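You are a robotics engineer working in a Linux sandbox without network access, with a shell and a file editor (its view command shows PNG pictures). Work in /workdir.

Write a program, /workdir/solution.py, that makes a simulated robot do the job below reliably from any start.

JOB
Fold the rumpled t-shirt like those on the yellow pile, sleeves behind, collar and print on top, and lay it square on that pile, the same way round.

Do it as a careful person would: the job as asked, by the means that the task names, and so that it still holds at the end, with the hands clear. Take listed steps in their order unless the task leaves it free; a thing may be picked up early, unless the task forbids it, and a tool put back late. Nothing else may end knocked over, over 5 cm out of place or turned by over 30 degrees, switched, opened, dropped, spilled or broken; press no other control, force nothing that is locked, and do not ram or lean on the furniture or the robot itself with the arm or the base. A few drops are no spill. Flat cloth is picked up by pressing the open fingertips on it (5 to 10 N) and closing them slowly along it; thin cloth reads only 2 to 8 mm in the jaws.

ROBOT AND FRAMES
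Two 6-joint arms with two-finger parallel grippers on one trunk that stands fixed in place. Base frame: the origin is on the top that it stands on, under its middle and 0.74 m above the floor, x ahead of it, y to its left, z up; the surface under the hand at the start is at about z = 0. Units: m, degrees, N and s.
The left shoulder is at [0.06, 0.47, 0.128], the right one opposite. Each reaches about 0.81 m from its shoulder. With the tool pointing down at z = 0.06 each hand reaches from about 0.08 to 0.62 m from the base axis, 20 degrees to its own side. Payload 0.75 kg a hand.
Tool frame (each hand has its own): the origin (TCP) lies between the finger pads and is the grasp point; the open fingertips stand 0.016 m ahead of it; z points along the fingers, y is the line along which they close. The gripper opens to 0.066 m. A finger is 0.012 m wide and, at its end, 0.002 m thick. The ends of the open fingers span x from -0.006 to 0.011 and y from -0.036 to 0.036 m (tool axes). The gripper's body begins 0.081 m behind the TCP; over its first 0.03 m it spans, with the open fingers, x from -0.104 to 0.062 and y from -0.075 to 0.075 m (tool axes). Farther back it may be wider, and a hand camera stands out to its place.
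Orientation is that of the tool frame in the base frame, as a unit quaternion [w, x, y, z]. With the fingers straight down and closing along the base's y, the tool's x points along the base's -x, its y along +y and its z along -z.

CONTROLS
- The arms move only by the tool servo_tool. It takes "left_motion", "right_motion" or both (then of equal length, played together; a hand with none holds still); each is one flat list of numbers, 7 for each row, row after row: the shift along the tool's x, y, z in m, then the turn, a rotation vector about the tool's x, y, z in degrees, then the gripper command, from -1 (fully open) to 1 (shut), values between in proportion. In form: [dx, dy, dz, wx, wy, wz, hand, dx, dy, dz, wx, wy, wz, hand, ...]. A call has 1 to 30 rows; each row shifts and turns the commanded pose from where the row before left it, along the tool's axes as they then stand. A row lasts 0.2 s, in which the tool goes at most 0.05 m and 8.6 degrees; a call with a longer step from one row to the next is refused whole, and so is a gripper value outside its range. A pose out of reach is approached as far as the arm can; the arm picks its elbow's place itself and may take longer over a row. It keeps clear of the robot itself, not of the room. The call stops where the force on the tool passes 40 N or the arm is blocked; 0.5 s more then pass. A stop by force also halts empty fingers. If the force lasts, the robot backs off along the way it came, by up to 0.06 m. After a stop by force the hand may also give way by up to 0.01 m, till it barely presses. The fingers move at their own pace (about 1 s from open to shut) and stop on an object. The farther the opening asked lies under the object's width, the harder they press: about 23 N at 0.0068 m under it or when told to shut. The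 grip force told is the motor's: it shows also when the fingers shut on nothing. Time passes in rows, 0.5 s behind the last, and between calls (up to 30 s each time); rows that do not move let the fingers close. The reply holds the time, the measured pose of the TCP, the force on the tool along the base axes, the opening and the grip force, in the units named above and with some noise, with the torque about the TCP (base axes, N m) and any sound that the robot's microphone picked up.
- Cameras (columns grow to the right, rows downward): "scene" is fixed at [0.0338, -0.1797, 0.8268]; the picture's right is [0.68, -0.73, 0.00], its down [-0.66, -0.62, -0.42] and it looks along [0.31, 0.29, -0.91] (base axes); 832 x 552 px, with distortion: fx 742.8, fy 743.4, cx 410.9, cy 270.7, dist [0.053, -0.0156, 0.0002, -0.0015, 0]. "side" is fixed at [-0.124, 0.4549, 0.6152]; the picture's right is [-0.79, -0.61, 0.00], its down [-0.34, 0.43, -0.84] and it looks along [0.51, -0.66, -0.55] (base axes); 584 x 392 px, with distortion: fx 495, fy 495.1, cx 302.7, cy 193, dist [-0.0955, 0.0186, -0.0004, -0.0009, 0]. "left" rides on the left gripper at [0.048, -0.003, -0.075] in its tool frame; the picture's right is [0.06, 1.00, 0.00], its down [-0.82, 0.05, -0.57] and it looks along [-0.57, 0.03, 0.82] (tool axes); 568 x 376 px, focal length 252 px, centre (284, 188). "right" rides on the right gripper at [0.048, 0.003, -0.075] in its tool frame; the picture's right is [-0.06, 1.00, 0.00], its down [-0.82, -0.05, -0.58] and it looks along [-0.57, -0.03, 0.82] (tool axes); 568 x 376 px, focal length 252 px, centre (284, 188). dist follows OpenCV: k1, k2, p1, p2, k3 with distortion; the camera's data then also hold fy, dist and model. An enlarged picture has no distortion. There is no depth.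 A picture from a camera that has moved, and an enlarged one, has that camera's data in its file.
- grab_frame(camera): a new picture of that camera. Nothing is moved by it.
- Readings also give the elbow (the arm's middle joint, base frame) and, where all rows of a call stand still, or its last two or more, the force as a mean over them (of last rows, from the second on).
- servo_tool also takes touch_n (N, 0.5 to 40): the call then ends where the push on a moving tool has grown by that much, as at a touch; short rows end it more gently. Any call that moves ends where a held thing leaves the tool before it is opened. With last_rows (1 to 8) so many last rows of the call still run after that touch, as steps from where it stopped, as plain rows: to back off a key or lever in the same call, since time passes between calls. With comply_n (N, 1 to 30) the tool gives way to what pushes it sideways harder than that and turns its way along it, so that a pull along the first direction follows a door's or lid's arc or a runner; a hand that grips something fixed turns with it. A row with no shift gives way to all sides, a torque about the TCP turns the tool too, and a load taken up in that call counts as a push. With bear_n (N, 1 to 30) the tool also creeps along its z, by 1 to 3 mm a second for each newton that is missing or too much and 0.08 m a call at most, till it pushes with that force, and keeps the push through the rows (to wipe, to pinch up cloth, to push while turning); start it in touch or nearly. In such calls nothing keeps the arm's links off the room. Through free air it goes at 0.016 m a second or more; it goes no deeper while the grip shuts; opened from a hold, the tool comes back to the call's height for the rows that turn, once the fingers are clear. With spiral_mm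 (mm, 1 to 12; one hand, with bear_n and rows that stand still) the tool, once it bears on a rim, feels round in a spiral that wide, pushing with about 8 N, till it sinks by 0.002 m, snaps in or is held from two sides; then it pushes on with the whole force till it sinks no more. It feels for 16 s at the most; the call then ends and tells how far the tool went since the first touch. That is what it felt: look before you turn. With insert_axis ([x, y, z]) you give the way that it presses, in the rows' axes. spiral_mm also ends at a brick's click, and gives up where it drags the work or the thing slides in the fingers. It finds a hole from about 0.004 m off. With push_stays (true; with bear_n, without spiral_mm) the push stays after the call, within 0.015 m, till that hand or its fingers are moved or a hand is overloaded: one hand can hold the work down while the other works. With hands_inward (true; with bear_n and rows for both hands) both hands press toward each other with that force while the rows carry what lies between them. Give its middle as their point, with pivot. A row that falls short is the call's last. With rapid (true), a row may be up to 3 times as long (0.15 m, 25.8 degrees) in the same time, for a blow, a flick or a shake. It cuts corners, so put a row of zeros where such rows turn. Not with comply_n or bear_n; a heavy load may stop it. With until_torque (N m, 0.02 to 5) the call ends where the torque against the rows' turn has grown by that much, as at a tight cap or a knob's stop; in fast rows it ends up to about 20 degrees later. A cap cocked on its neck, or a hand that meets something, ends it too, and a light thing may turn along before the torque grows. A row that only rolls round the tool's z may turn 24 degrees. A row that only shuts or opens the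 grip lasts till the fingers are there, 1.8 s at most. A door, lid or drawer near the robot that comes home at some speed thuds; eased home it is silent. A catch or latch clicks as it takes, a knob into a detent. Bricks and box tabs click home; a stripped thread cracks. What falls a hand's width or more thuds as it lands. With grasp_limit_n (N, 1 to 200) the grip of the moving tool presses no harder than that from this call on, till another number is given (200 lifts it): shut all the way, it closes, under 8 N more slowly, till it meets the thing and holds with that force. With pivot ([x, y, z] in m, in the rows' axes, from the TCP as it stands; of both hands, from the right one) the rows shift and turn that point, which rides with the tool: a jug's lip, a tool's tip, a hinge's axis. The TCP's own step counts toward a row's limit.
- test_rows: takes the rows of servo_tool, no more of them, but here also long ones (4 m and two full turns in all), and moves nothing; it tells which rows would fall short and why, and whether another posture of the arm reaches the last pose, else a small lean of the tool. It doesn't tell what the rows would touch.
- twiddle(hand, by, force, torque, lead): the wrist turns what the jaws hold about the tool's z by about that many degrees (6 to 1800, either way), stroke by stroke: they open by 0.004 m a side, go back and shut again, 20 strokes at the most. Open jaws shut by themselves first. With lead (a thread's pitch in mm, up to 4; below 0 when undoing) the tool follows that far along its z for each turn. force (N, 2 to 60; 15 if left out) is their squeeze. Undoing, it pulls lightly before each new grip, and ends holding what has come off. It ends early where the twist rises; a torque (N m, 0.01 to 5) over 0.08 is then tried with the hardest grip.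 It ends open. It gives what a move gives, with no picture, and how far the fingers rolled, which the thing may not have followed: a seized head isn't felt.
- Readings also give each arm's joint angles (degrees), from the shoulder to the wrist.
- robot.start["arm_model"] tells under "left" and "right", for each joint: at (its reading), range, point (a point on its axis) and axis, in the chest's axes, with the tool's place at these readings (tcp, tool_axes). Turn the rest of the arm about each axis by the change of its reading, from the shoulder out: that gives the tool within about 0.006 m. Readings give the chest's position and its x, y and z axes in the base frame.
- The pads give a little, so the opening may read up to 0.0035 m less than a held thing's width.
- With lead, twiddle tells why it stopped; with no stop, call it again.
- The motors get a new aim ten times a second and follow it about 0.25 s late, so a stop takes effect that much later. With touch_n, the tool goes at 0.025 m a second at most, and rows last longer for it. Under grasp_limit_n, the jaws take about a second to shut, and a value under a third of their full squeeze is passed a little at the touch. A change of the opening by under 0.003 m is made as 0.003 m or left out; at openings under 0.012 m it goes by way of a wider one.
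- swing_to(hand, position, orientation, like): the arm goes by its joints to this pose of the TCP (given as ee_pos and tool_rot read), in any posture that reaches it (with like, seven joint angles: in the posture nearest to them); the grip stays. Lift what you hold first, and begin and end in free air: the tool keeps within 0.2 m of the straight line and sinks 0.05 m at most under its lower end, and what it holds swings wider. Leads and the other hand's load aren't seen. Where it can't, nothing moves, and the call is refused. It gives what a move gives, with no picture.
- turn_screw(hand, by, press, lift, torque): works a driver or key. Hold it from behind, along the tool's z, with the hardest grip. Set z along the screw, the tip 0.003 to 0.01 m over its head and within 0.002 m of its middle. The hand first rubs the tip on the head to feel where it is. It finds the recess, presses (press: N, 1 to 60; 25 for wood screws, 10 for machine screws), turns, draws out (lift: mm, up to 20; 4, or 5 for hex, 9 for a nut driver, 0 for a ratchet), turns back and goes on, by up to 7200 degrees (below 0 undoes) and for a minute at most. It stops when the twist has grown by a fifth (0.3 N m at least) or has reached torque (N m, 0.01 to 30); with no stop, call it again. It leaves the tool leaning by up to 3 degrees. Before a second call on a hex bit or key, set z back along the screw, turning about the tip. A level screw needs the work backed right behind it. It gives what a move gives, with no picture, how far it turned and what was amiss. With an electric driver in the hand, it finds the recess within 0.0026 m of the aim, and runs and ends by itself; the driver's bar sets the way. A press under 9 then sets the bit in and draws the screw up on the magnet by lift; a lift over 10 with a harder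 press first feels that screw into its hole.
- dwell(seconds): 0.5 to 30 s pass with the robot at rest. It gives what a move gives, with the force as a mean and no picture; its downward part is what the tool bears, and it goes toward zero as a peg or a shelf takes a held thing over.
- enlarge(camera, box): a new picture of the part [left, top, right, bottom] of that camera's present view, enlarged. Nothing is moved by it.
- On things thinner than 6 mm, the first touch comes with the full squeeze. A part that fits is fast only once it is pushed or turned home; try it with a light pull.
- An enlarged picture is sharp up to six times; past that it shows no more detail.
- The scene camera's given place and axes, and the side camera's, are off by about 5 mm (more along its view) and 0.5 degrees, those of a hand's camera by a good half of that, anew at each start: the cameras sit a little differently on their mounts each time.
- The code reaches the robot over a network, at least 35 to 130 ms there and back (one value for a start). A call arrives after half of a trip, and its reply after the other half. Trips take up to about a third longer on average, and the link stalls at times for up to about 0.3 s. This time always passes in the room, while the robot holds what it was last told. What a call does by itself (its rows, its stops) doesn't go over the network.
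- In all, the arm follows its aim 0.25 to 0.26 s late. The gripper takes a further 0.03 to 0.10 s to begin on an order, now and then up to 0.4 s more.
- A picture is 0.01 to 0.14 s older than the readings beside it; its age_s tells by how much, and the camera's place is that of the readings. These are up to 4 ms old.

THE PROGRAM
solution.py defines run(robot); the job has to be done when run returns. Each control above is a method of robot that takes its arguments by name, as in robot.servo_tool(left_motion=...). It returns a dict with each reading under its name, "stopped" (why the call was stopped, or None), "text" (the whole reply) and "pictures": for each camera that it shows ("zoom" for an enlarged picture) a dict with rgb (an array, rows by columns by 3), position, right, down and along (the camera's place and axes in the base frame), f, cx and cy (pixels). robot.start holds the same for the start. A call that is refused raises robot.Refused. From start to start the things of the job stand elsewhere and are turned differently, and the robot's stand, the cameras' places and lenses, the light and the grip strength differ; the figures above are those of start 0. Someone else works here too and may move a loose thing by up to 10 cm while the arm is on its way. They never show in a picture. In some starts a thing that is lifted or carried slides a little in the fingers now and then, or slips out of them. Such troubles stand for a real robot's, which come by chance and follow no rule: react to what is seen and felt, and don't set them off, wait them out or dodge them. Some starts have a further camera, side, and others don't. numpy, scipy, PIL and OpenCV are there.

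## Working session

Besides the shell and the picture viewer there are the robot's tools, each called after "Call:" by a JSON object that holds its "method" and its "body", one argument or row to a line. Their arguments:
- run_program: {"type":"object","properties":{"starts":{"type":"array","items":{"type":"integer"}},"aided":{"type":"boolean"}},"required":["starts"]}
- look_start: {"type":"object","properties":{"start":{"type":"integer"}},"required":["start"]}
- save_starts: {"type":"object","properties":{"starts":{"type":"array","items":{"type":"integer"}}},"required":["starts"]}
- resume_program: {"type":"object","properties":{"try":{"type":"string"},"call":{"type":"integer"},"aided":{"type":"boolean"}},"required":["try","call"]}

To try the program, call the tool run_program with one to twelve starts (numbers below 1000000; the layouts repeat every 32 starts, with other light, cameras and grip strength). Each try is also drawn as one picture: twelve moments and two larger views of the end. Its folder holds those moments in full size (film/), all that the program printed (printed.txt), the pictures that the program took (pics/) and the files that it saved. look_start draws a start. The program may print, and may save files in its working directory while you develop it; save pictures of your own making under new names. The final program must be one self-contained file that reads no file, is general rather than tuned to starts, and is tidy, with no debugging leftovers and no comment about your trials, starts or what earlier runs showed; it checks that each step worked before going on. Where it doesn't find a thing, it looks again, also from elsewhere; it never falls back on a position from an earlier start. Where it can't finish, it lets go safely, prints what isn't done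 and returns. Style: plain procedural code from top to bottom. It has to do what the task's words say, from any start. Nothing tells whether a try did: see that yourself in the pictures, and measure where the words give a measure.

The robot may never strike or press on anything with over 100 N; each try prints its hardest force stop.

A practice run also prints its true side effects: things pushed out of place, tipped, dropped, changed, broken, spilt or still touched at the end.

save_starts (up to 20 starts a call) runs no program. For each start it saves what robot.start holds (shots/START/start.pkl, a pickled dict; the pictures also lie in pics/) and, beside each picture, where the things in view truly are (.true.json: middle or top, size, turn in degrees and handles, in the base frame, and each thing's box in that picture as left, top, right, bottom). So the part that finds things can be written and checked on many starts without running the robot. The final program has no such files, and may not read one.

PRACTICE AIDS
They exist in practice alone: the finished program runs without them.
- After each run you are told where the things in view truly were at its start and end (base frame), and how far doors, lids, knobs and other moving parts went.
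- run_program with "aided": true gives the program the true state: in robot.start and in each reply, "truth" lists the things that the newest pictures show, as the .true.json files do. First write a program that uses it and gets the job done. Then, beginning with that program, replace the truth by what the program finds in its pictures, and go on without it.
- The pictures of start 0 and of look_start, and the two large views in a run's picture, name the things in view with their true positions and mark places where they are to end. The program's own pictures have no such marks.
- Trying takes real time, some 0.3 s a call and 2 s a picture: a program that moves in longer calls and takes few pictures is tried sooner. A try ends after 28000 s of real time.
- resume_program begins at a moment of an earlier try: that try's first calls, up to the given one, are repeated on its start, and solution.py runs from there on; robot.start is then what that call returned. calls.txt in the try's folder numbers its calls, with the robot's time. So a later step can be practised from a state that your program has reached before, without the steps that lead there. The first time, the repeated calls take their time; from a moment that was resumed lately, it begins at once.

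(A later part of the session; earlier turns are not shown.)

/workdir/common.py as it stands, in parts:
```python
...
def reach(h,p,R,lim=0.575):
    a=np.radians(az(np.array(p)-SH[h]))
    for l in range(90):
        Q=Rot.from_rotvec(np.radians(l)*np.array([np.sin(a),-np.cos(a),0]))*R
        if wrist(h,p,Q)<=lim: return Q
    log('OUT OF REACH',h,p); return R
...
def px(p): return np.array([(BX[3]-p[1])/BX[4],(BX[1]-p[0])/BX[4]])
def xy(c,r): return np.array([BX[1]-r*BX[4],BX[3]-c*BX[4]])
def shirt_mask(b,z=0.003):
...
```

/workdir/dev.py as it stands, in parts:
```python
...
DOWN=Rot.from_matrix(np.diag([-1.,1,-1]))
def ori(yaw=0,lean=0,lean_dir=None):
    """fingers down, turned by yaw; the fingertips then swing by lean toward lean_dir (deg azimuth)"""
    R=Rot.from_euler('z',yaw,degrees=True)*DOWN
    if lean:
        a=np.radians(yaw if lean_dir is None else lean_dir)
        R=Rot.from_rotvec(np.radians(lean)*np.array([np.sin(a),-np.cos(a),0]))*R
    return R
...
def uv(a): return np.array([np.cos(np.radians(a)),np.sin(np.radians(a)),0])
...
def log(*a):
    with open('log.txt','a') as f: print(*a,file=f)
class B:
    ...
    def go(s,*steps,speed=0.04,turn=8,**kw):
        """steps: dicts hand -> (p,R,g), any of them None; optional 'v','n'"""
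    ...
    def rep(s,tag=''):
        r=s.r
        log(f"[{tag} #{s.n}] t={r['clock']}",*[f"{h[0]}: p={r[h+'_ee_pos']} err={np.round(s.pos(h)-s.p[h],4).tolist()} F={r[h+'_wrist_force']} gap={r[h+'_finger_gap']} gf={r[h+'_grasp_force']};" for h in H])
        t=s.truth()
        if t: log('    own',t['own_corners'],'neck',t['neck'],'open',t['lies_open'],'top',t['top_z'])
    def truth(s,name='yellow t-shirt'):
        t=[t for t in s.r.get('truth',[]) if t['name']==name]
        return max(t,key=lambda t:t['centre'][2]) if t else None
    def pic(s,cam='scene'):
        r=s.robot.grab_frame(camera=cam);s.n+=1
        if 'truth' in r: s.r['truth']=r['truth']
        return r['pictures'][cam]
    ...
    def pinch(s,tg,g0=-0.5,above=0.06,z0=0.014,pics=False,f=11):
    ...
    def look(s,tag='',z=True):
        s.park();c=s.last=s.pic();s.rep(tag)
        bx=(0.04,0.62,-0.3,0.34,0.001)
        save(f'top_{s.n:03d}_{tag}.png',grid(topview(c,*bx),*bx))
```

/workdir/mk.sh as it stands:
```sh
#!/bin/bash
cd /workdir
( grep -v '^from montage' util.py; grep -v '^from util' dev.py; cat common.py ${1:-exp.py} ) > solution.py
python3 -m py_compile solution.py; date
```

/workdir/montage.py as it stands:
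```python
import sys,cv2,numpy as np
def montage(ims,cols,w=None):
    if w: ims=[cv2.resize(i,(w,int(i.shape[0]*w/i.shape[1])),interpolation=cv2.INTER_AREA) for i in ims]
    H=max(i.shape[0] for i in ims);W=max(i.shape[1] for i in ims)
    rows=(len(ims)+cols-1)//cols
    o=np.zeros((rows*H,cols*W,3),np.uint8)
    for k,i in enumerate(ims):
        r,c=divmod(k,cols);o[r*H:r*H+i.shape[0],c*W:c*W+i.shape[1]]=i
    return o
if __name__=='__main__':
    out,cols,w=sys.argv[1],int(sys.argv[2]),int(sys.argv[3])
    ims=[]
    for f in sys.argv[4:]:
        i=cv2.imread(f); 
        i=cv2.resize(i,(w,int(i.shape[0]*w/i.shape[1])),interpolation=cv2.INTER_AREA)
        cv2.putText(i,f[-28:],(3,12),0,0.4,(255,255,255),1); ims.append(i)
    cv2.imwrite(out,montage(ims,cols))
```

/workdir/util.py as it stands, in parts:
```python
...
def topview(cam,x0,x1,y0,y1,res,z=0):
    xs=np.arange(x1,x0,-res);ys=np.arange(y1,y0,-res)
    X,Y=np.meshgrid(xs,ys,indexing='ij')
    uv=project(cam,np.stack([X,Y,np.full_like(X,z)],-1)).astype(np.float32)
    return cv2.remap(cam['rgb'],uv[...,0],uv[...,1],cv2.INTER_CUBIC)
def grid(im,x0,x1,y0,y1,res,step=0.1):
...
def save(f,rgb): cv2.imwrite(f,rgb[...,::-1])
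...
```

View /workdir/v/a.png

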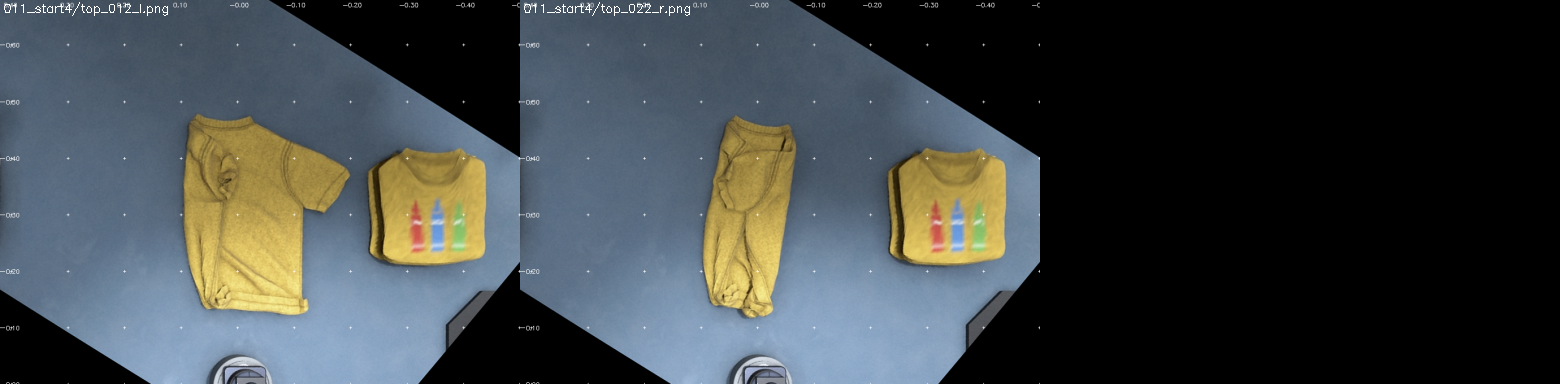

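```bash
cd /workdir; python3 montage.py v/a.png 3 568 runs/012_start9/top_010_a.png runs/012_start0/top_*_a.png runs/012_start6/top_*_a.png runs/012_start9/pics/0{14,19,23}_left.png runs/012_start9/pics/0{15,20,24}_right.png; for k in 9 0 6; do cut -c1-300 runs/012_start$k/log.txt | tail -14; done
```

```text
[laid #7] t=12.8 l: p=[0.414, 0.2405, 0.0337] err=[-0.006, -0.0045, 0.0037] F=[-10.4, 3.1, 1.4] gap=0.0039 gf=26.0; r: p=[0.4143, -0.1811, 0.0353] err=[-0.0057, 0.0039, 0.0053] F=[-11.0, -5.1, 2.1] gap=0.0018 gf=26.3;
    own [[0.196, -0.142, 0.006], [0.162, 0.151, 0.002], [0.415, 0.242, 0.015], [0.408, -0.175, 0.009]] neck [0.347, 0.052, 0.016] open 0.67 top 0.036
[a #10] t=16.8 l: p=[0.329, 0.4185, 0.2528] err=[-0.001, -0.0015, -0.0072] F=[0.1, -1.1, -7.6] gap=0.066 gf=0.1; r: p=[0.3313, -0.4196, 0.2543] err=[0.0013, 0.0004, -0.0057] F=[7.3, 2.2, 0.1] gap=0.066 gf=0.0;
    own [[0.198, -0.143, 0.004], [0.163, 0.152, 0.002], [0.4, 0.252, 0.008], [0.406, -0.168, 0.006]] neck [0.341, 0.051, 0.007] open 0.69 top 0.03
[low #14] t=21.6 l: p=[0.364, 0.1322, 0.0229] err=[0.0018, -0.002, 0.0069] F=[2.8, -2.7, 5.0] gap=0.03 gf=0.0; r: p=[0.3626, -0.032, 0.0248] err=[0.0015, 0.0007, 0.0088] F=[1.4, 1.8, 3.9] gap=0.03 gf=0.0;
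    own [[0.198, -0.143, 0.004], [0.163, 0.152, 0.002], [0.4, 0.252, 0.008], [0.406, -0.168, 0.006]] neck [0.341, 0.051, 0.006] open 0.69 top 0.03
[pressed #15] t=22.4 l: p=[0.3649, 0.1313, 0.02] err=[0.0027, -0.0029, 0.01] F=[1.5, -2.8, 7.5] gap=0.0297 gf=0.0; r: p=[0.3632, -0.0308, 0.0208] err=[0.0021, 0.0019, 0.0119] F=[1.9, 2.9, 8.7] gap=0.03 gf=0.0;
    own [[0.198, -0.143, 0.004], [0.163, 0.152, 0.002], [0.4, 0.252, 0.008], [0.406, -0.167, 0.006]] neck [0.342, 0.051, 0.006] open 0.69 top 0.03
[shut #18] t=28.2 l: p=[0.3646, 0.1311, 0.0196] err=[0.0024, -0.0031, 0.0096] F=[0.3, -0.5, 9.7] gap=0.0033 gf=25.4; r: p=[0.3635, -0.0308, 0.0205] err=[0.0024, 0.0019, 0.0116] F=[-2.2, -3.9, 8.3] gap=0.0033 gf=4.8;
    own [[0.202, -0.143, 0.005], [0.164, 0.15, 0.002], [0.398, 0.25, 0.006], [0.402, -0.163, 0.003]] neck [0.344, 0.048, 0.007] open 0.67 top 0.029
[laid #21] t=31.7 l: p=[0.5094, 0.1308, 0.0269] err=[-0.0028, -0.0012, 0.0019] F=[-18.2, 13.8, 0.6] gap=0.003 gf=25.8; r: p=[0.5092, -0.03, 0.029] err=[-0.003, -0.0, 0.004] F=[-17.3, -15.9, 1.4] gap=0.0027 gf=3.5;
    own [[0.201, -0.144, 0.004], [0.167, 0.152, 0.002], [0.457, 0.244, 0.011], [0.459, -0.153, 0.012]] neck [0.494, 0.049, 0.017] open 0.87 top 0.031
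[b #24] t=36.8 l: p=[0.3327, 0.4178, 0.2559] err=[0.0027, -0.0022, -0.0041] F=[9.9, -2.2, 5.1] gap=0.066 gf=0.1; r: p=[0.3328, -0.4189, 0.2555] err=[0.0028, 0.0011, -0.0045] F=[10.7, 0.6, 3.5] gap=0.0657 gf=0.0;
    own [[0.201, -0.144, 0.004], [0.167, 0.152, 0.002], [0.454, 0.246, 0.011], [0.462, -0.155, 0.011]] neck [0.543, 0.052, 0.002] open 0.92 top 0.029
[laid #6] t=13.7 l: p=[0.4158, 0.2427, 0.0327] err=[-0.0042, -0.0023, 0.0027] F=[-11.9, 5.6, 0.4] gap=0.004 gf=23.0; r: p=[0.4163, -0.1837, 0.0337] err=[-0.0037, 0.0013, 0.0037] F=[-12.7, -8.7, 1.1] gap=0.0006 gf=23.3;
    own [[0.171, -0.115, 0.002], [0.171, 0.152, 0.002], [0.422, 0.241, 0.015], [0.406, -0.164, 0.006]] neck [0.329, 0.061, 0.01] open 0.66 top 0.037
[a #9] t=17.8 l: p=[0.3306, 0.4198, 0.2532] err=[0.0006, -0.0002, -0.0068] F=[4.2, -1.3, -3.5] gap=0.0659 gf=0.2; r: p=[0.3329, -0.4212, 0.2529] err=[0.0029, -0.0012, -0.0071] F=[4.5, 1.7, -3.9] gap=0.0657 gf=0.1;
    own [[0.18, -0.114, 0.002], [0.171, 0.153, 0.002], [0.42, 0.256, 0.007], [0.411, -0.141, 0.006]] neck [0.325, 0.072, 0.006] open 0.67 top 0.031
[low #13] t=22.4 l: p=[0.3472, 0.1535, 0.0232] err=[0.0009, -0.0017, 0.0072] F=[2.3, -2.5, 6.4] gap=0.0298 gf=0.2; r: p=[0.3482, -0.009, 0.027] err=[0.0025, 0.0017, 0.011] F=[3.6, 2.6, 5.5] gap=0.0296 gf=0.0;
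    own [[0.18, -0.114, 0.002], [0.171, 0.153, 0.002], [0.42, 0.256, 0.007], [0.411, -0.141, 0.006]] neck [0.325, 0.072, 0.006] open 0.67 top 0.031
[pressed #17] t=25.7 l: p=[0.3482, 0.1519, 0.0193] err=[0.0019, -0.0033, 0.0087] F=[0.9, -0.3, 10.0] gap=0.0296 gf=0.0; r: p=[0.349, -0.0079, 0.0184] err=[0.0033, 0.0028, 0.0163] F=[1.6, 2.5, 12.3] gap=0.0296 gf=0.0;
    own [[0.18, -0.114, 0.002], [0.171, 0.153, 0.002], [0.42, 0.256, 0.007], [0.41, -0.14, 0.006]] neck [0.325, 0.072, 0.006] open 0.67 top 0.031
[shut #20] t=27.9 l: p=[0.3486, 0.1525, 0.0196] err=[0.0023, -0.0027, 0.009] F=[-3.3, 4.1, 6.6] gap=0.0032 gf=22.9; r: p=[0.3517, -0.0069, 0.0188] err=[0.006, 0.0038, 0.0167] F=[1.7, 2.1, 11.8] gap=0.0032 gf=23.2;
    own [[0.193, -0.095, 0.023], [0.176, 0.153, 0.002], [0.417, 0.254, 0.007], [0.409, -0.136, 0.008]] neck [0.324, 0.075, 0.012] open 0.62 top 0.032
[laid #23] t=31.4 l: p=[0.4926, 0.1518, 0.0294] err=[-0.0037, 0.0001, 0.0044] F=[-13.6, 10.5, 0.5] gap=0.0029 gf=22.9; r: p=[0.492, -0.008, 0.0291] err=[-0.0043, -0.0003, 0.0041] F=[-19.3, -18.9, 0.4] gap=0.0027 gf=23.4;
    own [[0.341, -0.085, 0.004], [0.251, 0.054, 0.027], [0.431, 0.262, 0.015], [0.458, -0.13, 0.004]] neck [0.469, 0.077, 0.016] open 0.59 top 0.037
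[b #26] t=40.6 l: p=[0.3328, 0.4185, 0.2566] err=[0.0028, -0.0015, -0.0034] F=[11.2, -3.3, 4.9] gap=0.0659 gf=0.1; r: p=[0.3315, -0.4206, 0.2565] err=[0.0015, -0.0006, -0.0035] F=[13.4, 3.0, 6.3] gap=0.0657 gf=0.1;
    own [[0.34, -0.085, 0.003], [0.25, 0.056, 0.027], [0.437, 0.265, 0.012], [0.459, -0.134, 0.003]] neck [0.502, 0.084, 0.017] open 0.64 top 0.038
[laid #8] t=14.1 l: p=[0.4153, 0.2439, 0.0331] err=[-0.0047, -0.0011, 0.0031] F=[-10.5, 3.7, 1.1] gap=0.0028 gf=25.4; r: p=[0.4143, -0.1821, 0.0355] err=[-0.0057, 0.0029, 0.0055] F=[-9.5, -5.7, 1.2] gap=0.0016 gf=25.3;
    own [[0.178, -0.142, 0.003], [0.154, 0.136, 0.008], [0.411, 0.25, 0.021], [0.41, -0.184, 0.011]] neck [0.342, 0.042, 0.006] open 0.69 top 0.035
[a #11] t=18.0 l: p=[0.3331, 0.4202, 0.2519] err=[0.0031, 0.0002, -0.0081] F=[1.7, -0.4, -6.5] gap=0.0658 gf=0.0; r: p=[0.3342, -0.422, 0.2526] err=[0.0042, -0.002, -0.0074] F=[5.9, 1.2, -1.0] gap=0.0658 gf=0.1;
    own [[0.181, -0.143, 0.002], [0.155, 0.137, 0.008], [0.403, 0.253, 0.015], [0.409, -0.176, 0.004]] neck [0.341, 0.043, 0.006] open 0.7 top 0.028
[low #15] t=22.2 l: p=[0.363, 0.123, 0.0286] err=[0.0004, -0.0009, 0.0066] F=[1.9, -1.9, 5.6] gap=0.0299 gf=0.1; r: p=[0.3638, -0.0396, 0.0303] err=[0.0036, 0.0024, 0.0083] F=[2.1, 2.9, 4.5] gap=0.0299 gf=0.1;
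    own [[0.181, -0.143, 0.002], [0.155, 0.137, 0.008], [0.403, 0.253, 0.015], [0.409, -0.176, 0.004]] neck [0.341, 0.043, 0.006] open 0.7 top 0.028
[pressed #15] t=22.2 l: p=[0.363, 0.123, 0.0286] err=[0.0004, -0.0009, 0.0066] F=[1.9, -1.9, 5.6] gap=0.0299 gf=0.1; r: p=[0.3638, -0.0396, 0.0303] err=[0.0036, 0.0024, 0.0083] F=[2.1, 2.9, 4.5] gap=0.0299 gf=0.1;
    own [[0.181, -0.143, 0.002], [0.155, 0.137, 0.008], [0.403, 0.253, 0.015], [0.409, -0.176, 0.004]] neck [0.341, 0.043, 0.006] open 0.7 top 0.028
[shut #18] t=28.0 l: p=[0.3623, 0.1226, 0.0261] err=[-0.0003, -0.0013, 0.0041] F=[-2.2, 2.0, 2.6] gap=0.0025 gf=6.8; r: p=[0.3631, -0.0405, 0.0271] err=[0.0029, 0.0015, 0.0051] F=[-0.2, 0.4, 3.6] gap=0.0 gf=19.7;
    own [[0.181, -0.143, 0.002], [0.155, 0.137, 0.008], [0.402, 0.253, 0.015], [0.409, -0.175, 0.004]] neck [0.341, 0.043, 0.006] open 0.7 top 0.028
[laid #21] t=31.1 l: p=[0.5107, 0.1246, 0.0283] err=[-0.0019, 0.0, 0.0033] F=[-11.1, 7.0, 2.2] gap=0.0025 gf=6.1; r: p=[0.5097, -0.0376, 0.0299] err=[-0.0029, 0.001, 0.0049] F=[-9.1, -8.2, 1.7] gap=0.0 gf=19.5;
    own [[0.185, -0.132, 0.004], [0.168, 0.159, 0.002], [0.454, 0.24, 0.008], [0.39, -0.155, 0.004]] neck [0.443, 0.072, 0.019] open 0.79 top 0.041
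[b #24] t=36.0 l: p=[0.3317, 0.4193, 0.2551] err=[0.0017, -0.0007, -0.0049] F=[11.4, -2.2, 5.2] gap=0.066 gf=0.1; r: p=[0.3324, -0.4209, 0.2587] err=[0.0024, -0.0009, -0.0013] F=[9.6, 3.1, 2.3] gap=0.066 gf=0.1;
    own [[0.185, -0.132, 0.004], [0.168, 0.16, 0.002], [0.453, 0.241, 0.008], [0.39, -0.156, 0.004]] neck [0.436, 0.074, 0.009] open 0.79 top 0.041
```

View /workdir/v/a.png

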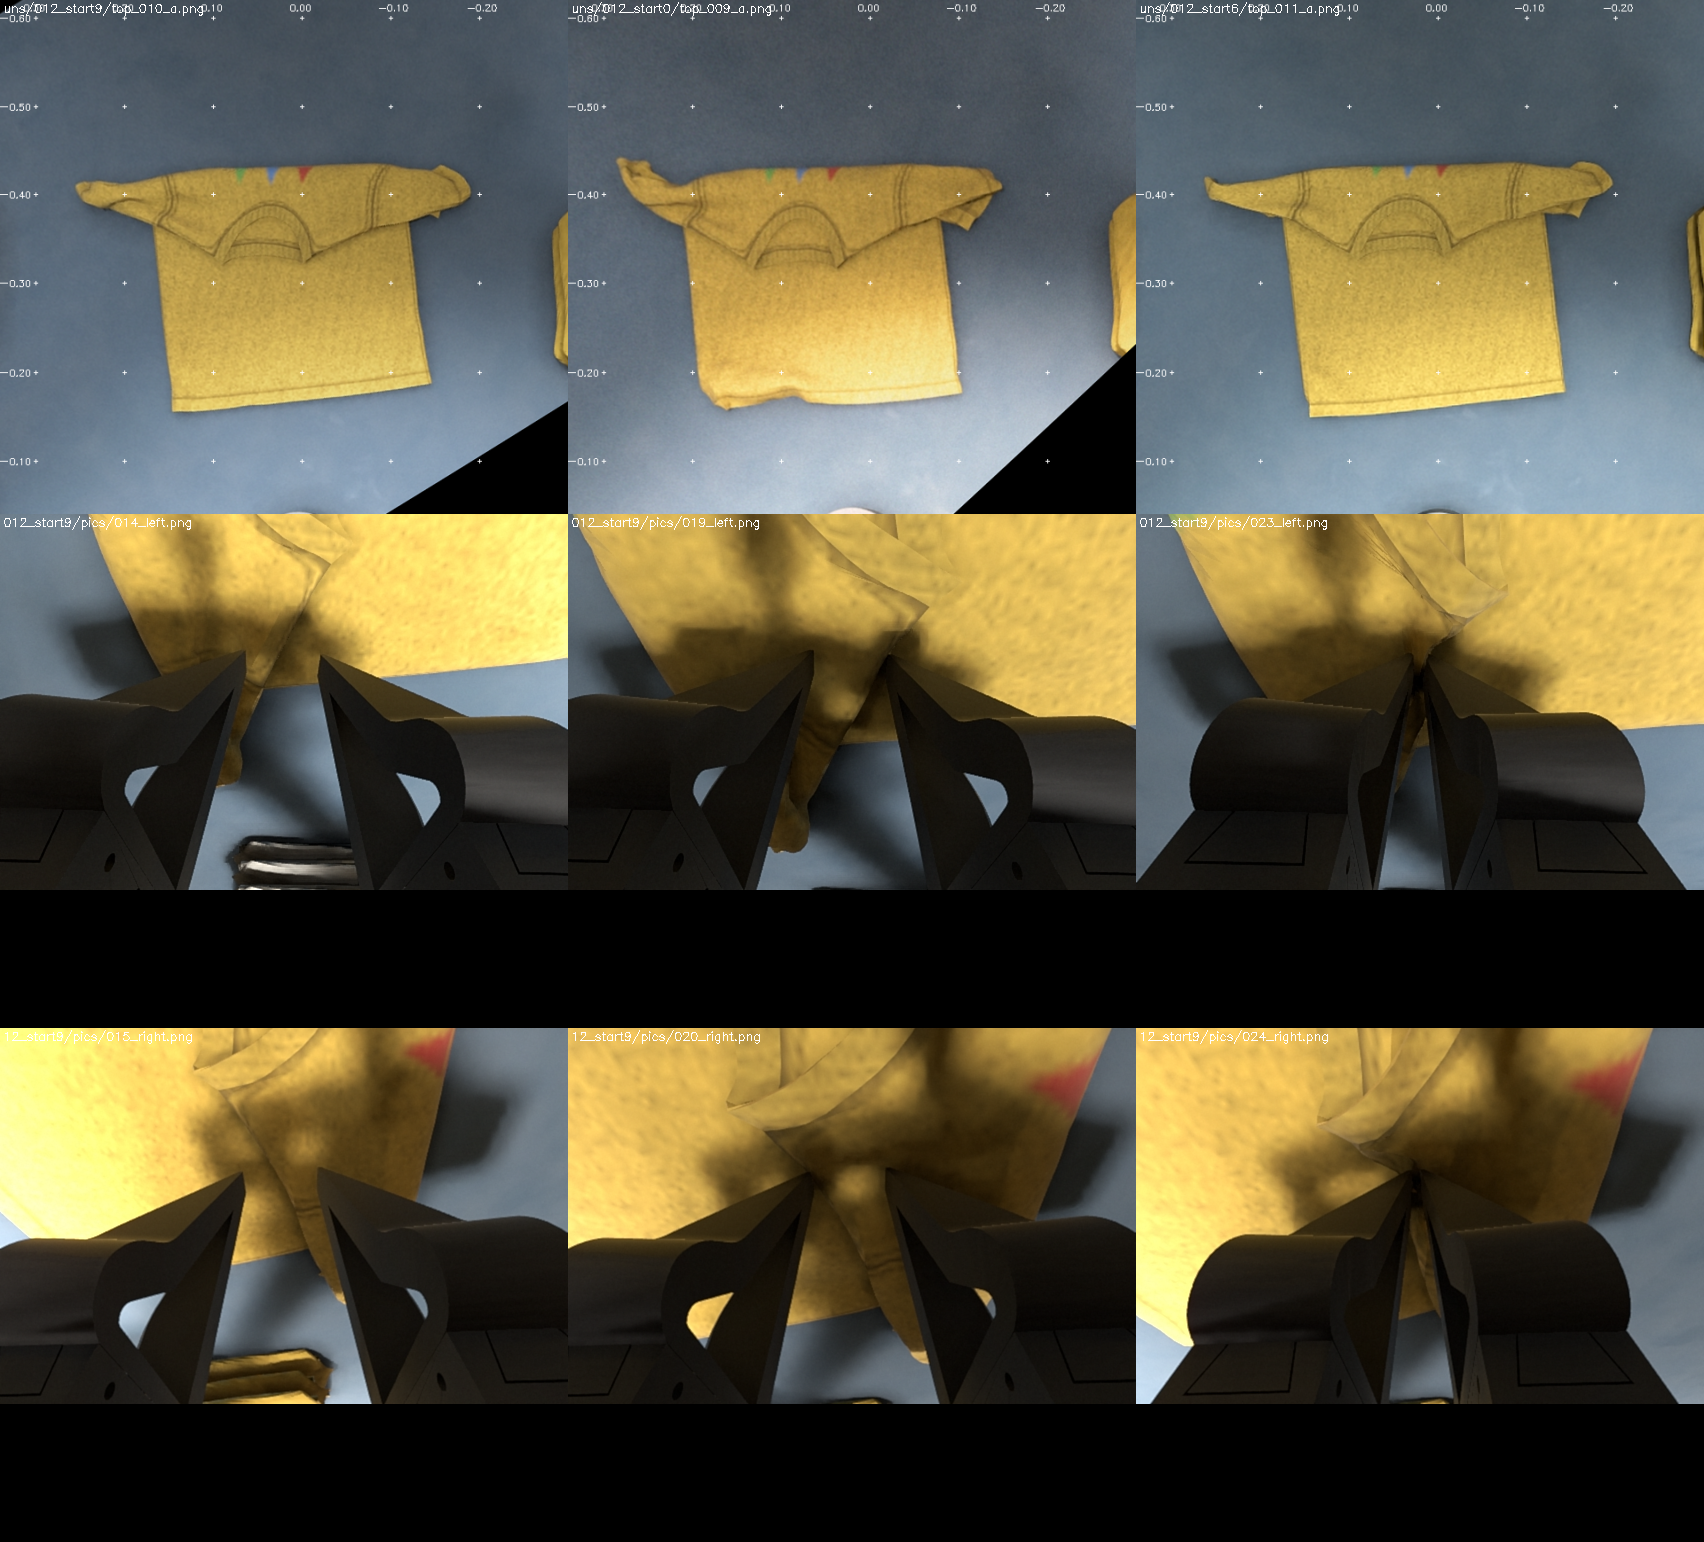

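```bash
cd /workdir; cat >> common.py <<'E'
class Fr:
    def __init__(s,o,a): s.o=np.array([*o[:2],0.]);s.a=a
    def __call__(s,u,v,z=0): return s.o+u*uv(s.a)+v*uv(s.a+90)+[0,0,z]
    def inv(s,p): d=np.array([*p[:2],0])-s.o; return d@uv(s.a),d@uv(s.a+90)
def gap(w): return 1-2*w/0.0659
def rel2(b,hs,w=0.02,back=0.03,up=0.07):
    b.go({h:(None,None,gap(w)) for h in hs},{**{h:(b.p[h]-b.R[h].apply([0,0,back]),) for h in hs},'v':0.015},{h:(b.p[h]-b.R[h].apply([0,0,back])+[0,0,up-back],) for h in hs})
def swing(b,spec,n=8,zend=0.028):
    """spec: hand -> (end xy, height, fn(t)->R)"""
    st=[]
    p0={h:b.p[h].copy() for h in spec}
    for i in range(1,n+1):
        t=i/n;u=(1-np.cos(np.pi*t))/2;d={}
        for h,(p1,hg,fR) in spec.items():
            p=np.array([*(p0[h][:2]+(p1[:2]-p0[h][:2])*u),0.02+(zend-0.02)*t+hg*np.sin(np.pi*t)])
            d[h]=(p,reach(h,p,fR(t)))
        st.append(d)
    b.go(*st)
E
cat > exp.py <<'E'
def run(robot):
    b=B(robot); b.rep()
    S=Fr((.184,.004),7); W=.09; c=.025
    cuff={1:(.285,.205),-1:(.2425,.19)}
    for sg,h,o in((1,'left','right'),(-1,'right','left')):
        t=b.truth(); hem=np.array(t['own_corners'][(sg+1)//2]); hu,hv=S.inv(hem)
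        cu,cv=cuff[sg]
        # sleeve
        p=S(cu,sg*cv)
        b.pinch({h:(p,reach(h,p+[0,0,.05],ori(S.a)))},g0=gap(.024),above=.05,f=9,z0=.016)
        swing(b,{h:(S(cu,sg*(2*W-cv+c)),.07,lambda t:ori(S.a))})
        b.rep('folded');rel2(b,[h]);b.look('s'+h[0]);b.pic('side')
        hem=np.array(b.truth()['own_corners'][(sg+1)//2]); u,v=S.inv(hem)
        p=S(u+.012,v-sg*.003)
        b.pinch({h:(p,reach(h,p+[0,0,.05],ori(S.a)))},g0=gap(.024),above=.05,f=9,z0=.016,pics=True)
        swing(b,{h:(S(.012,sg*(2*W-.145+c)),.03,lambda t:ori(S.a,30*t,S.a+90*sg))},n=6)
        b.rep('folded');b.pic(h);b.pic('side');rel2(b,[h]);b.look('h'+h[0])
E
./mk.sh
```

```text
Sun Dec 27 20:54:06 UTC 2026
```

Call:
{"method": "resume_program", "body": {
  "try": "012_start9",
  "call": 24,
  "aided": true
}}

```text
start 9: the program ran to its end; ended at 106 s after 47 calls; force stops 0; side effects: none; picture: runs/013_start9/film.png
truly, at the start (base frame, m): yellow t-shirt middle [0.292, 0.055, 0.023], its own corners (two of the hem, then the upper outer ends) [[0.383, 0.062, 0.002], [0.322, 0.13, 0.015], [0.25, 0.151, 0.011], [0.312, -0.05, 0.001]], the middle of its top edge [0.191, 0.104, 0.015], 24% lying open; folded yellow t-shirt middle [0.303, -0.365, 0.051], turned -90.0 degrees; folded yellow t-shirt middle [0.303, -0.371, 0.03], turned -89.0 degrees; folded white t-shirt middle [0.323, 0.457, 0.071], turned -91.0 degrees; folded yellow t-shirt middle [0.308, -0.366, 0.01], turned -91.0 degrees; folded white t-shirt middle [0.324, 0.454, 0.05], turned -90.0 degrees; folded white t-shirt middle [0.322, 0.449, 0.03], turned -89.0 degrees; folded white t-shirt middle [0.328, 0.455, 0.01], turned -91.0 degrees
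truly, at the end (base frame, m): yellow t-shirt middle [0.376, 0.025, 0.007], its own corners (two of the hem, then the upper outer ends) [[0.191, -0.066, 0.017], [0.176, 0.071, 0.013], [0.462, 0.036, 0.026], [0.435, 0.021, 0.015]], the middle of its top edge [0.543, 0.052, 0.002], 62% lying open; folded white t-shirt middle [0.323, 0.457, 0.071], turned -91.0 degrees; folded white t-shirt middle [0.324, 0.454, 0.05], turned -90.0 degrees; folded yellow t-shirt middle [0.303, -0.365, 0.051], turned -90.0 degrees; folded white t-shirt middle [0.322, 0.449, 0.03], turned -89.0 degrees; folded yellow t-shirt middle [0.303, -0.371, 0.03], turned -89.0 degrees; folded white t-shirt middle [0.328, 0.455, 0.01], turned -91.0 degrees; folded yellow t-shirt middle [0.308, -0.366, 0.01], turned -91.0 degrees; caddy cross wall middle [0.455, -0.763, 0.037], turned 0.0 degrees; marker plate middle [0.335, -0.79, 0.008], turned -90.0 degrees
```

```bash
cd /workdir; d=$(ls -d runs/* | tail -1); echo $d; cut -c1-260 $d/log.txt | grep -v '^\[low' ; python3 montage.py v/a.png 4 480 $d/top_*.png $(ls $d/pics/*_{side,left,right}.png | grep -v /000_)
```

```text
runs/013_start9
[ #0] t=36.9 l: p=[0.3324, 0.4185, 0.256] err=[0.0, 0.0, 0.0] F=[9.9, -3.4, 5.3] gap=0.066 gf=0.0; r: p=[0.3321, -0.4195, 0.2554] err=[0.0, 0.0, 0.0] F=[9.7, 3.3, 2.3] gap=0.0657 gf=0.0;
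    own [[0.201, -0.144, 0.004], [0.167, 0.152, 0.002], [0.454, 0.246, 0.011], [0.462, -0.155, 0.011]] neck [0.543, 0.052, 0.002] open 0.92 top 0.029
    own [[0.201, -0.144, 0.004], [0.167, 0.152, 0.002], [0.454, 0.246, 0.01], [0.462, -0.155, 0.011]] neck [0.543, 0.052, 0.002] open 0.92 top 0.029
[pressed #3] t=40.9 l: p=[0.4449, 0.2396, 0.0186] err=[-0.0013, 0.0017, 0.012] F=[-3.4, 1.5, 8.9] gap=0.0234 gf=0.0; r: p=[0.3313, -0.42, 0.2554] err=[-0.0008, -0.0005, 0.0] F=[7.4, 1.7, 1.7] gap=0.0657 gf=0.0;
    own [[0.201, -0.144, 0.004], [0.167, 0.152, 0.002], [0.455, 0.245, 0.008], [0.462, -0.155, 0.011]] neck [0.543, 0.052, 0.002] open 0.92 top 0.029
[shut #4] t=46.5 l: p=[0.4458, 0.2376, 0.0187] err=[-0.0004, -0.0003, 0.0121] F=[-2.8, 0.4, 10.8] gap=0.0039 gf=8.0; r: p=[0.3307, -0.4206, 0.2555] err=[-0.0014, -0.0011, 0.0001] F=[8.8, 2.0, 2.2] gap=0.0657 gf=0.0;
    own [[0.201, -0.144, 0.004], [0.167, 0.152, 0.002], [0.452, 0.237, 0.011], [0.462, -0.155, 0.011]] neck [0.543, 0.052, 0.002] open 0.92 top 0.029
[folded #5] t=48.9 l: p=[0.4627, 0.0443, 0.0311] err=[-0.0042, 0.0056, 0.0031] F=[-13.9, 16.0, 0.7] gap=0.0036 gf=6.9; r: p=[0.3305, -0.4207, 0.2555] err=[-0.0016, -0.0012, 0.0001] F=[7.7, 2.0, 1.8] gap=0.0657 gf=0.1;
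    own [[0.201, -0.144, 0.004], [0.169, 0.103, 0.016], [0.469, 0.044, 0.023], [0.462, -0.155, 0.011]] neck [0.543, 0.052, 0.002] open 0.77 top 0.031
[sl #8] t=53.3 l: p=[0.3313, 0.4192, 0.261] err=[0.0013, -0.0008, 0.001] F=[12.0, -2.9, 4.9] gap=0.066 gf=0.1; r: p=[0.3282, -0.4218, 0.2579] err=[-0.0018, -0.0018, -0.0021] F=[5.0, 0.0, -3.5] gap=0.0657 gf=0.1;
    own [[0.201, -0.144, 0.004], [0.169, 0.106, 0.018], [0.462, 0.039, 0.027], [0.462, -0.155, 0.011]] neck [0.543, 0.052, 0.002] open 0.78 top 0.031
    own [[0.201, -0.144, 0.004], [0.171, 0.109, 0.014], [0.462, 0.039, 0.027], [0.462, -0.155, 0.011]] neck [0.543, 0.052, 0.002] open 0.78 top 0.031
[pressed #14] t=58.8 l: p=[0.1818, 0.1015, 0.0196] err=[-0.0012, 0.004, 0.0051] F=[-1.5, 8.6, 7.3] gap=0.024 gf=0.2; r: p=[0.3282, -0.4217, 0.2592] err=[-0.0018, -0.0017, -0.0008] F=[5.6, 0.2, -1.1] gap=0.0657 gf=0.1;
    own [[0.201, -0.144, 0.004], [0.172, 0.107, 0.013], [0.462, 0.039, 0.027], [0.462, -0.155, 0.011]] neck [0.543, 0.052, 0.002] open 0.77 top 0.031
[shut #16] t=64.5 l: p=[0.1813, 0.1019, 0.0195] err=[-0.0017, 0.0044, 0.005] F=[-0.5, 2.8, 7.5] gap=0.0045 gf=4.3; r: p=[0.3281, -0.4216, 0.26] err=[-0.0019, -0.0016, 0.0] F=[4.8, 0.7, -0.3] gap=0.0657 gf=0.0;
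    own [[0.201, -0.144, 0.004], [0.175, 0.102, 0.015], [0.462, 0.04, 0.027], [0.462, -0.155, 0.011]] neck [0.543, 0.052, 0.002] open 0.77 top 0.031
[folded #18] t=66.5 l: p=[0.1868, 0.0719, 0.0293] err=[-0.0018, 0.0069, 0.0013] F=[-3.8, 15.5, -0.5] gap=0.0024 gf=26.1; r: p=[0.328, -0.4216, 0.2603] err=[-0.002, -0.0016, 0.0003] F=[5.9, 0.3, -0.4] gap=0.0657 gf=0.1;
    own [[0.201, -0.144, 0.003], [0.18, 0.073, 0.026], [0.462, 0.04, 0.027], [0.462, -0.155, 0.011]] neck [0.543, 0.052, 0.002] open 0.76 top 0.031
[hl #23] t=70.7 l: p=[0.3268, 0.4204, 0.2556] err=[-0.0032, 0.0004, -0.0044] F=[-0.1, 0.6, -7.2] gap=0.066 gf=0.1; r: p=[0.328, -0.4214, 0.2609] err=[-0.002, -0.0014, 0.0009] F=[5.9, 1.6, 0.2] gap=0.0657 gf=0.1;
    own [[0.201, -0.144, 0.003], [0.178, 0.075, 0.014], [0.462, 0.04, 0.027], [0.462, -0.155, 0.011]] neck [0.543, 0.052, 0.002] open 0.76 top 0.031
    own [[0.201, -0.144, 0.003], [0.178, 0.075, 0.014], [0.462, 0.04, 0.027], [0.463, -0.155, 0.009]] neck [0.543, 0.052, 0.002] open 0.76 top 0.031
[pressed #27] t=75.8 l: p=[0.3273, 0.4215, 0.2579] err=[-0.0027, 0.0015, -0.0021] F=[2.2, -1.2, -4.9] gap=0.066 gf=0.0; r: p=[0.4514, -0.1521, 0.0195] err=[0.0009, -0.0005, 0.0157] F=[-0.5, -0.3, 10.8] gap=0.024 gf=0.0;
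    own [[0.201, -0.144, 0.003], [0.178, 0.075, 0.014], [0.462, 0.04, 0.027], [0.464, -0.154, 0.005]] neck [0.543, 0.052, 0.002] open 0.76 top 0.031
[shut #28] t=81.4 l: p=[0.3273, 0.4216, 0.2593] err=[-0.0027, 0.0016, -0.0007] F=[3.1, -1.1, -2.0] gap=0.066 gf=0.0; r: p=[0.4514, -0.1505, 0.0194] err=[0.0009, 0.0011, 0.0156] F=[-8.3, -5.0, 7.8] gap=0.0033 gf=4.0;
    own [[0.201, -0.145, 0.002], [0.178, 0.075, 0.014], [0.461, 0.04, 0.027], [0.464, -0.152, 0.006]] neck [0.543, 0.051, 0.002] open 0.76 top 0.031
[folded #29] t=83.8 l: p=[0.3273, 0.4216, 0.2596] err=[-0.0027, 0.0016, -0.0004] F=[2.9, -0.6, -1.6] gap=0.066 gf=0.0; r: p=[0.4244, 0.0132, 0.0336] err=[-0.0021, -0.0055, 0.0056] F=[-10.4, -14.3, 1.0] gap=0.003 gf=2.4;
    own [[0.192, -0.108, 0.018], [0.178, 0.075, 0.014], [0.462, 0.04, 0.027], [0.439, 0.015, 0.021]] neck [0.543, 0.052, 0.002] open 0.62 top 0.033
[sr #32] t=88.0 l: p=[0.3271, 0.4216, 0.2598] err=[-0.0029, 0.0016, -0.0002] F=[3.3, -0.9, -0.7] gap=0.066 gf=0.1; r: p=[0.3296, -0.4183, 0.2598] err=[-0.0004, 0.0017, -0.0002] F=[9.7, 2.0, 2.2] gap=0.066 gf=0.0;
    own [[0.194, -0.114, 0.019], [0.178, 0.075, 0.014], [0.461, 0.04, 0.027], [0.435, 0.023, 0.016]] neck [0.543, 0.052, 0.002] open 0.63 top 0.033
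    own [[0.194, -0.113, 0.018], [0.178, 0.075, 0.014], [0.461, 0.04, 0.027], [0.435, 0.023, 0.016]] neck [0.543, 0.052, 0.002] open 0.63 top 0.033
[pressed #38] t=93.5 l: p=[0.327, 0.4217, 0.2602] err=[-0.003, 0.0017, 0.0002] F=[2.7, -0.3, 0.0] gap=0.066 gf=0.1; r: p=[0.207, -0.1053, 0.0192] err=[0.0006, -0.0021, 0.0068] F=[-0.9, -2.2, 7.9] gap=0.0234 gf=0.1;
    own [[0.195, -0.11, 0.017], [0.178, 0.075, 0.014], [0.461, 0.04, 0.027], [0.435, 0.023, 0.016]] neck [0.543, 0.052, 0.002] open 0.63 top 0.033
[shut #40] t=99.2 l: p=[0.327, 0.422, 0.2608] err=[-0.003, 0.002, 0.0008] F=[3.1, -0.8, -0.3] gap=0.066 gf=0.0; r: p=[0.2069, -0.1052, 0.0192] err=[0.0005, -0.002, 0.0068] F=[-0.6, 0.6, 7.2] gap=0.0042 gf=4.7;
    own [[0.195, -0.108, 0.018], [0.176, 0.07, 0.013], [0.461, 0.036, 0.026], [0.435, 0.021, 0.015]] neck [0.543, 0.052, 0.002] open 0.63 top 0.033
[folded #42] t=101.2 l: p=[0.327, 0.422, 0.2609] err=[-0.003, 0.002, 0.0009] F=[2.6, -1.3, -0.8] gap=0.066 gf=0.1; r: p=[0.2025, -0.0587, 0.0305] err=[-0.0007, -0.0046, 0.0025] F=[-3.3, -18.5, 0.0] gap=0.0036 gf=3.5;
    own [[0.192, -0.061, 0.03], [0.176, 0.071, 0.013], [0.462, 0.036, 0.026], [0.435, 0.021, 0.015]] neck [0.543, 0.052, 0.002] open 0.61 top 0.033
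[hr #47] t=105.9 l: p=[0.3269, 0.422, 0.2611] err=[-0.0031, 0.002, 0.0011] F=[2.4, -0.6, -0.8] gap=0.066 gf=0.0; r: p=[0.3276, -0.4192, 0.2568] err=[-0.0024, 0.0008, -0.0032] F=[2.0, -0.2, -7.6] gap=0.066 gf=0.1;
    own [[0.191, -0.066, 0.017], [0.176, 0.071, 0.013], [0.462, 0.036, 0.026], [0.435, 0.021, 0.015]] neck [0.543, 0.052, 0.002] open 0.62 top 0.033
```

View /workdir/v/a.png

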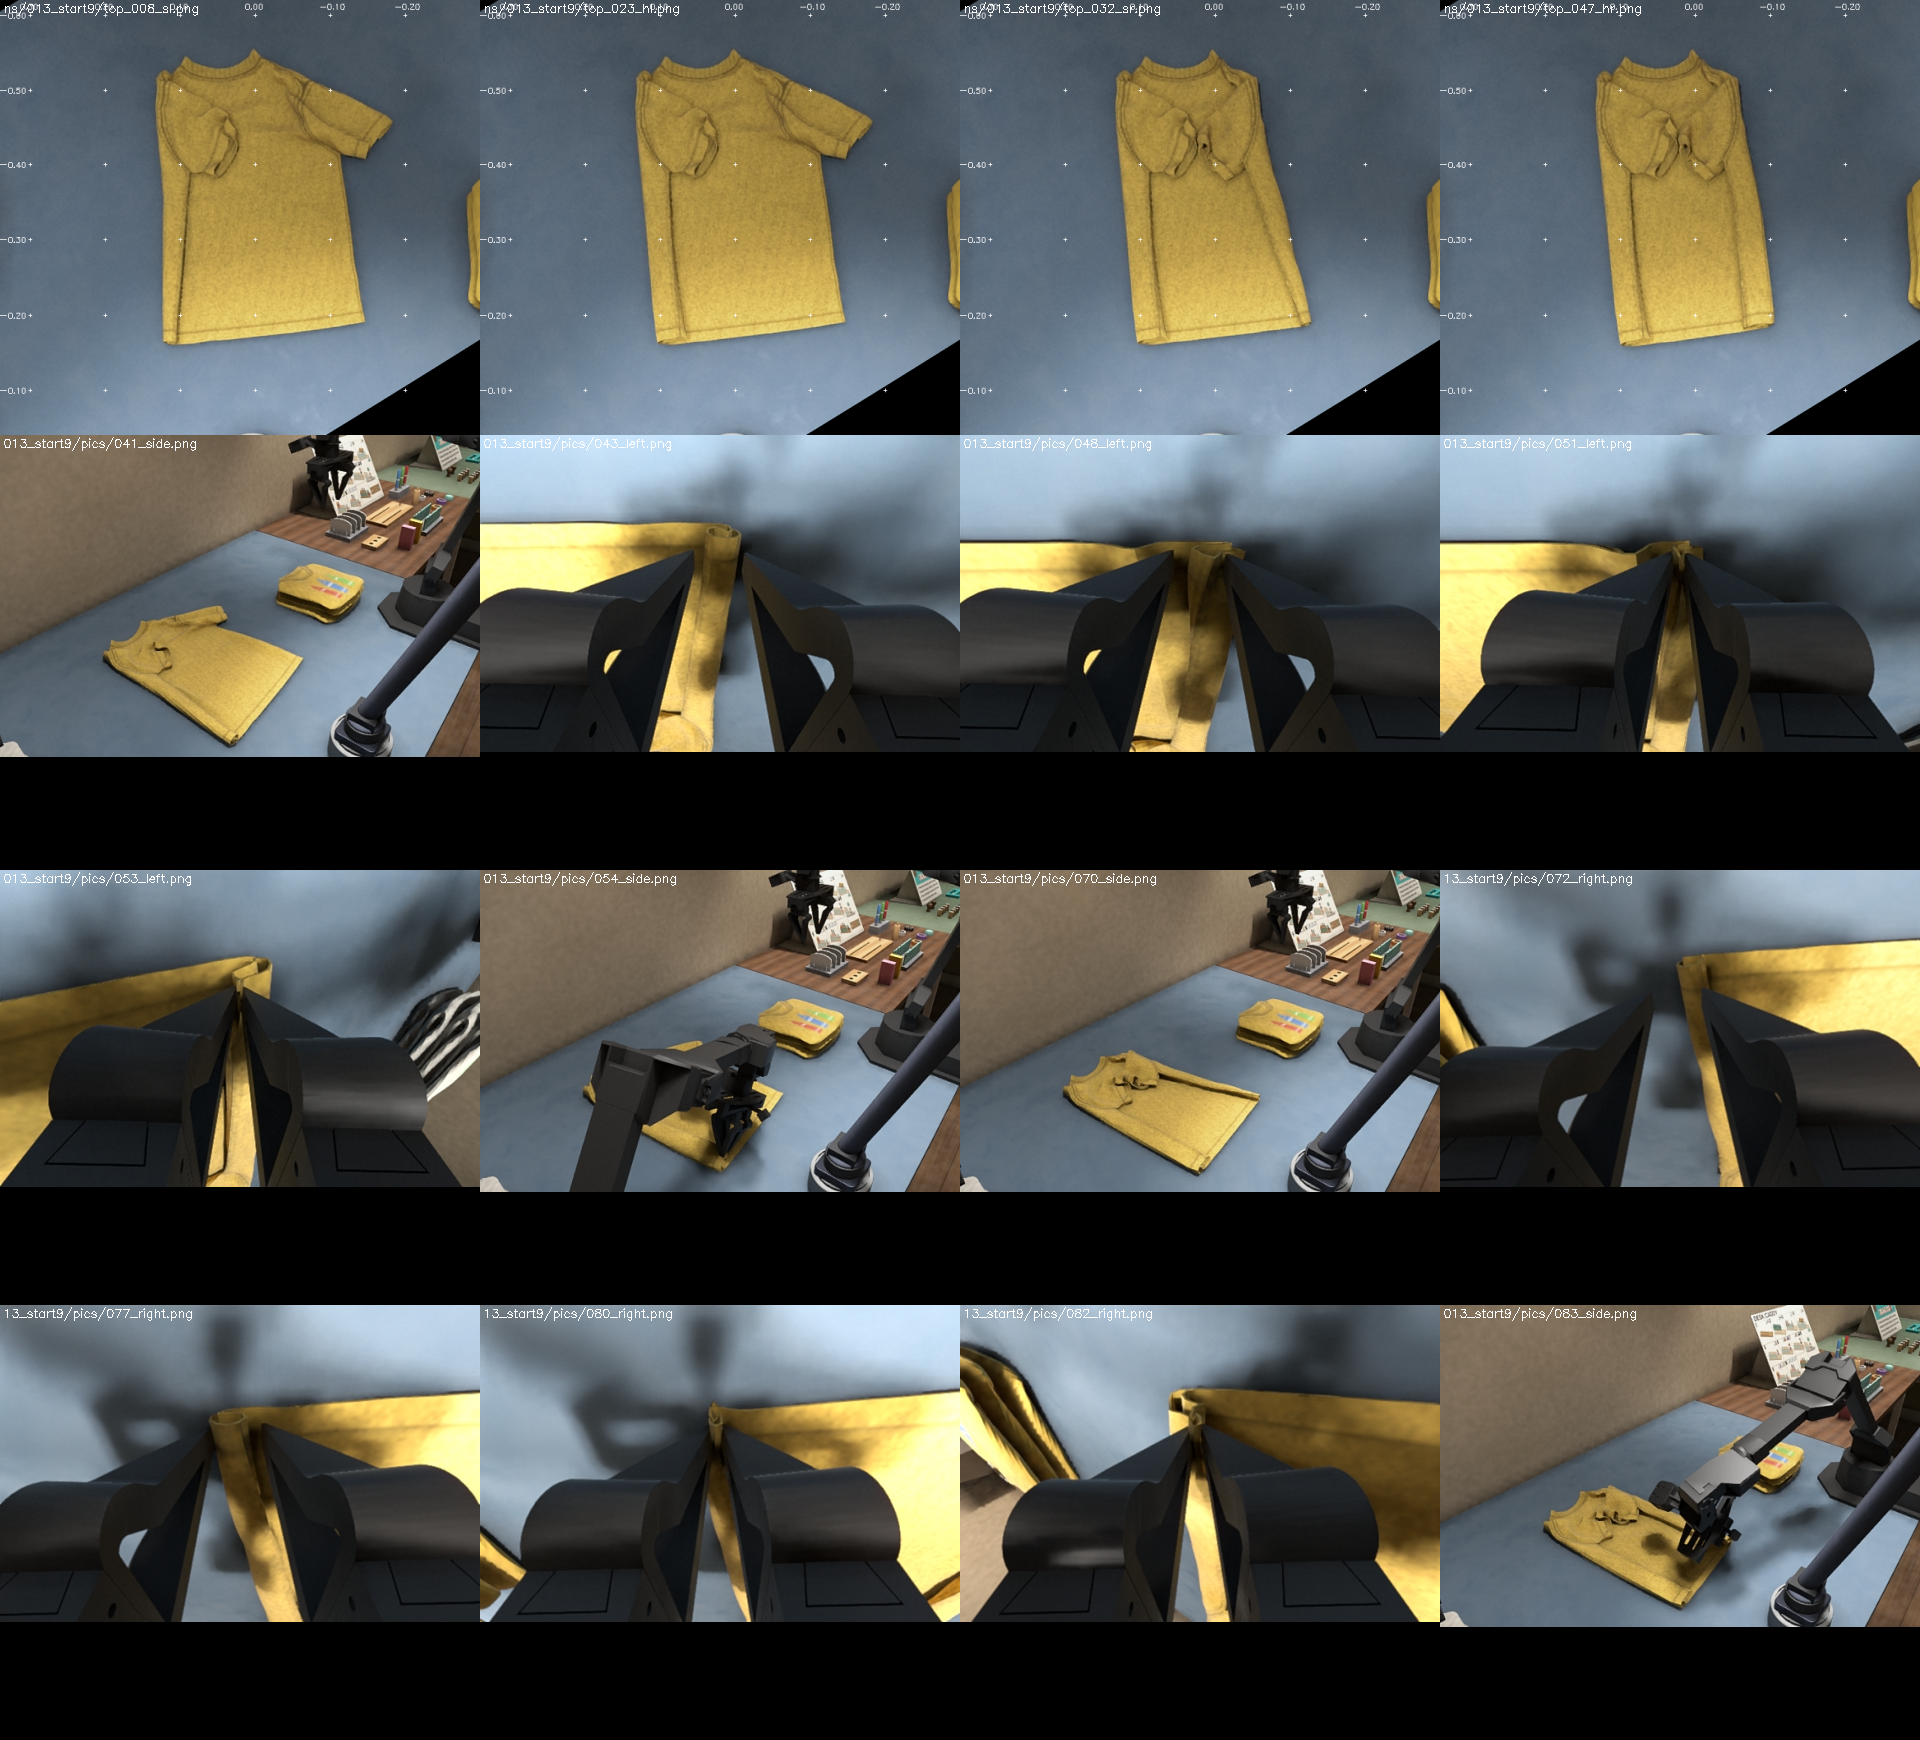

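```bash
cd /workdir; cat > exp.py <<'E'
def look2(b,tag):
    b.go({'left':([.33,.42,.26],DOWN,-1),'right':([.36,-.52,.26],DOWN,-1)},speed=0.048)
    c=b.last=b.pic();b.rep(tag);bx=(0.04,0.62,-0.5,0.14,0.001)
    save(f'top_{b.n:03d}_{tag}.png',grid(topview(c,*bx,0.07),*bx))
def run(robot):
    b=B(robot); b.rep()
    S=Fr((.184,.004),7)
    tg={h:(S(.004,sg*.08),reach(h,S(.004,sg*.08,.05),ori(S.a+90*sg))) for h,sg in(('left',1),('right',-1))}
    b.pinch(tg,g0=gap(.024),above=.05,f=10,z0=.016,pics=True)
    swing(b,{h:(S(.335,sg*.08),.12,(lambda t,sg=sg:ori(S.a+90*sg,25*t,S.a+180))) for h,sg in(('left',1),('right',-1))},n=14,zend=.04)
    b.rep('half');b.pic('side');rel2(b,H);b.look('half');b.pic('side')
    m=shirt_mask(b,.01)
    y=S(.18,0)[1]-.005
    c=int(px([0,y])[0]); x=xy(c,np.nonzero(m[:,c])[0].max())[0]+.009
    log('fold edge',x,y)
    h='right';p=np.array([x+.008,y+.005,0])
    b.pinch({h:(p,reach(h,p+[0,0,.05],ori(S.a+90)))},g0=gap(.04),above=.07,f=10,z0=.018)
    b.go({h:(p+[.03,0,.1],)},{h:(p+[.06,-.03,.3],ori(90))},speed=.03);b.rep('up');b.pic('side')
    P=np.array(b.truth('folded yellow t-shirt')['centre'])
    b.go({h:([.42,-.2,.31],ori(0))},{h:([P[0]+.12,P[1],.31],ori(-90))},{'n':3,h:()},speed=.03);b.rep('over');b.pic('side')
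    b.go({h:([P[0]+.12,P[1],.25],)},{h:([P[0]+.05,P[1],.21],)},{h:([P[0]-.02,P[1],.15],)},speed=.02);b.pic('side')
    b.go({h:([P[0]-.07,P[1],.11],ori(-90,15,0))},{h:([P[0]-.095,P[1],.09],ori(-90,25,0))},speed=.02);b.rep('down');b.pic('side')
    rel2(b,[h],w=.03,up=.1)
    b.go({h:([P[0]-.02,P[1]+.05,.3],ori(0))});b.pic(h)
    b.go({h:([.35,-.05,.3],ori(0))});b.pic('side');b.pic();b.rep('end')
E
./mk.sh
```

```text
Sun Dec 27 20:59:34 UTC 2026
```

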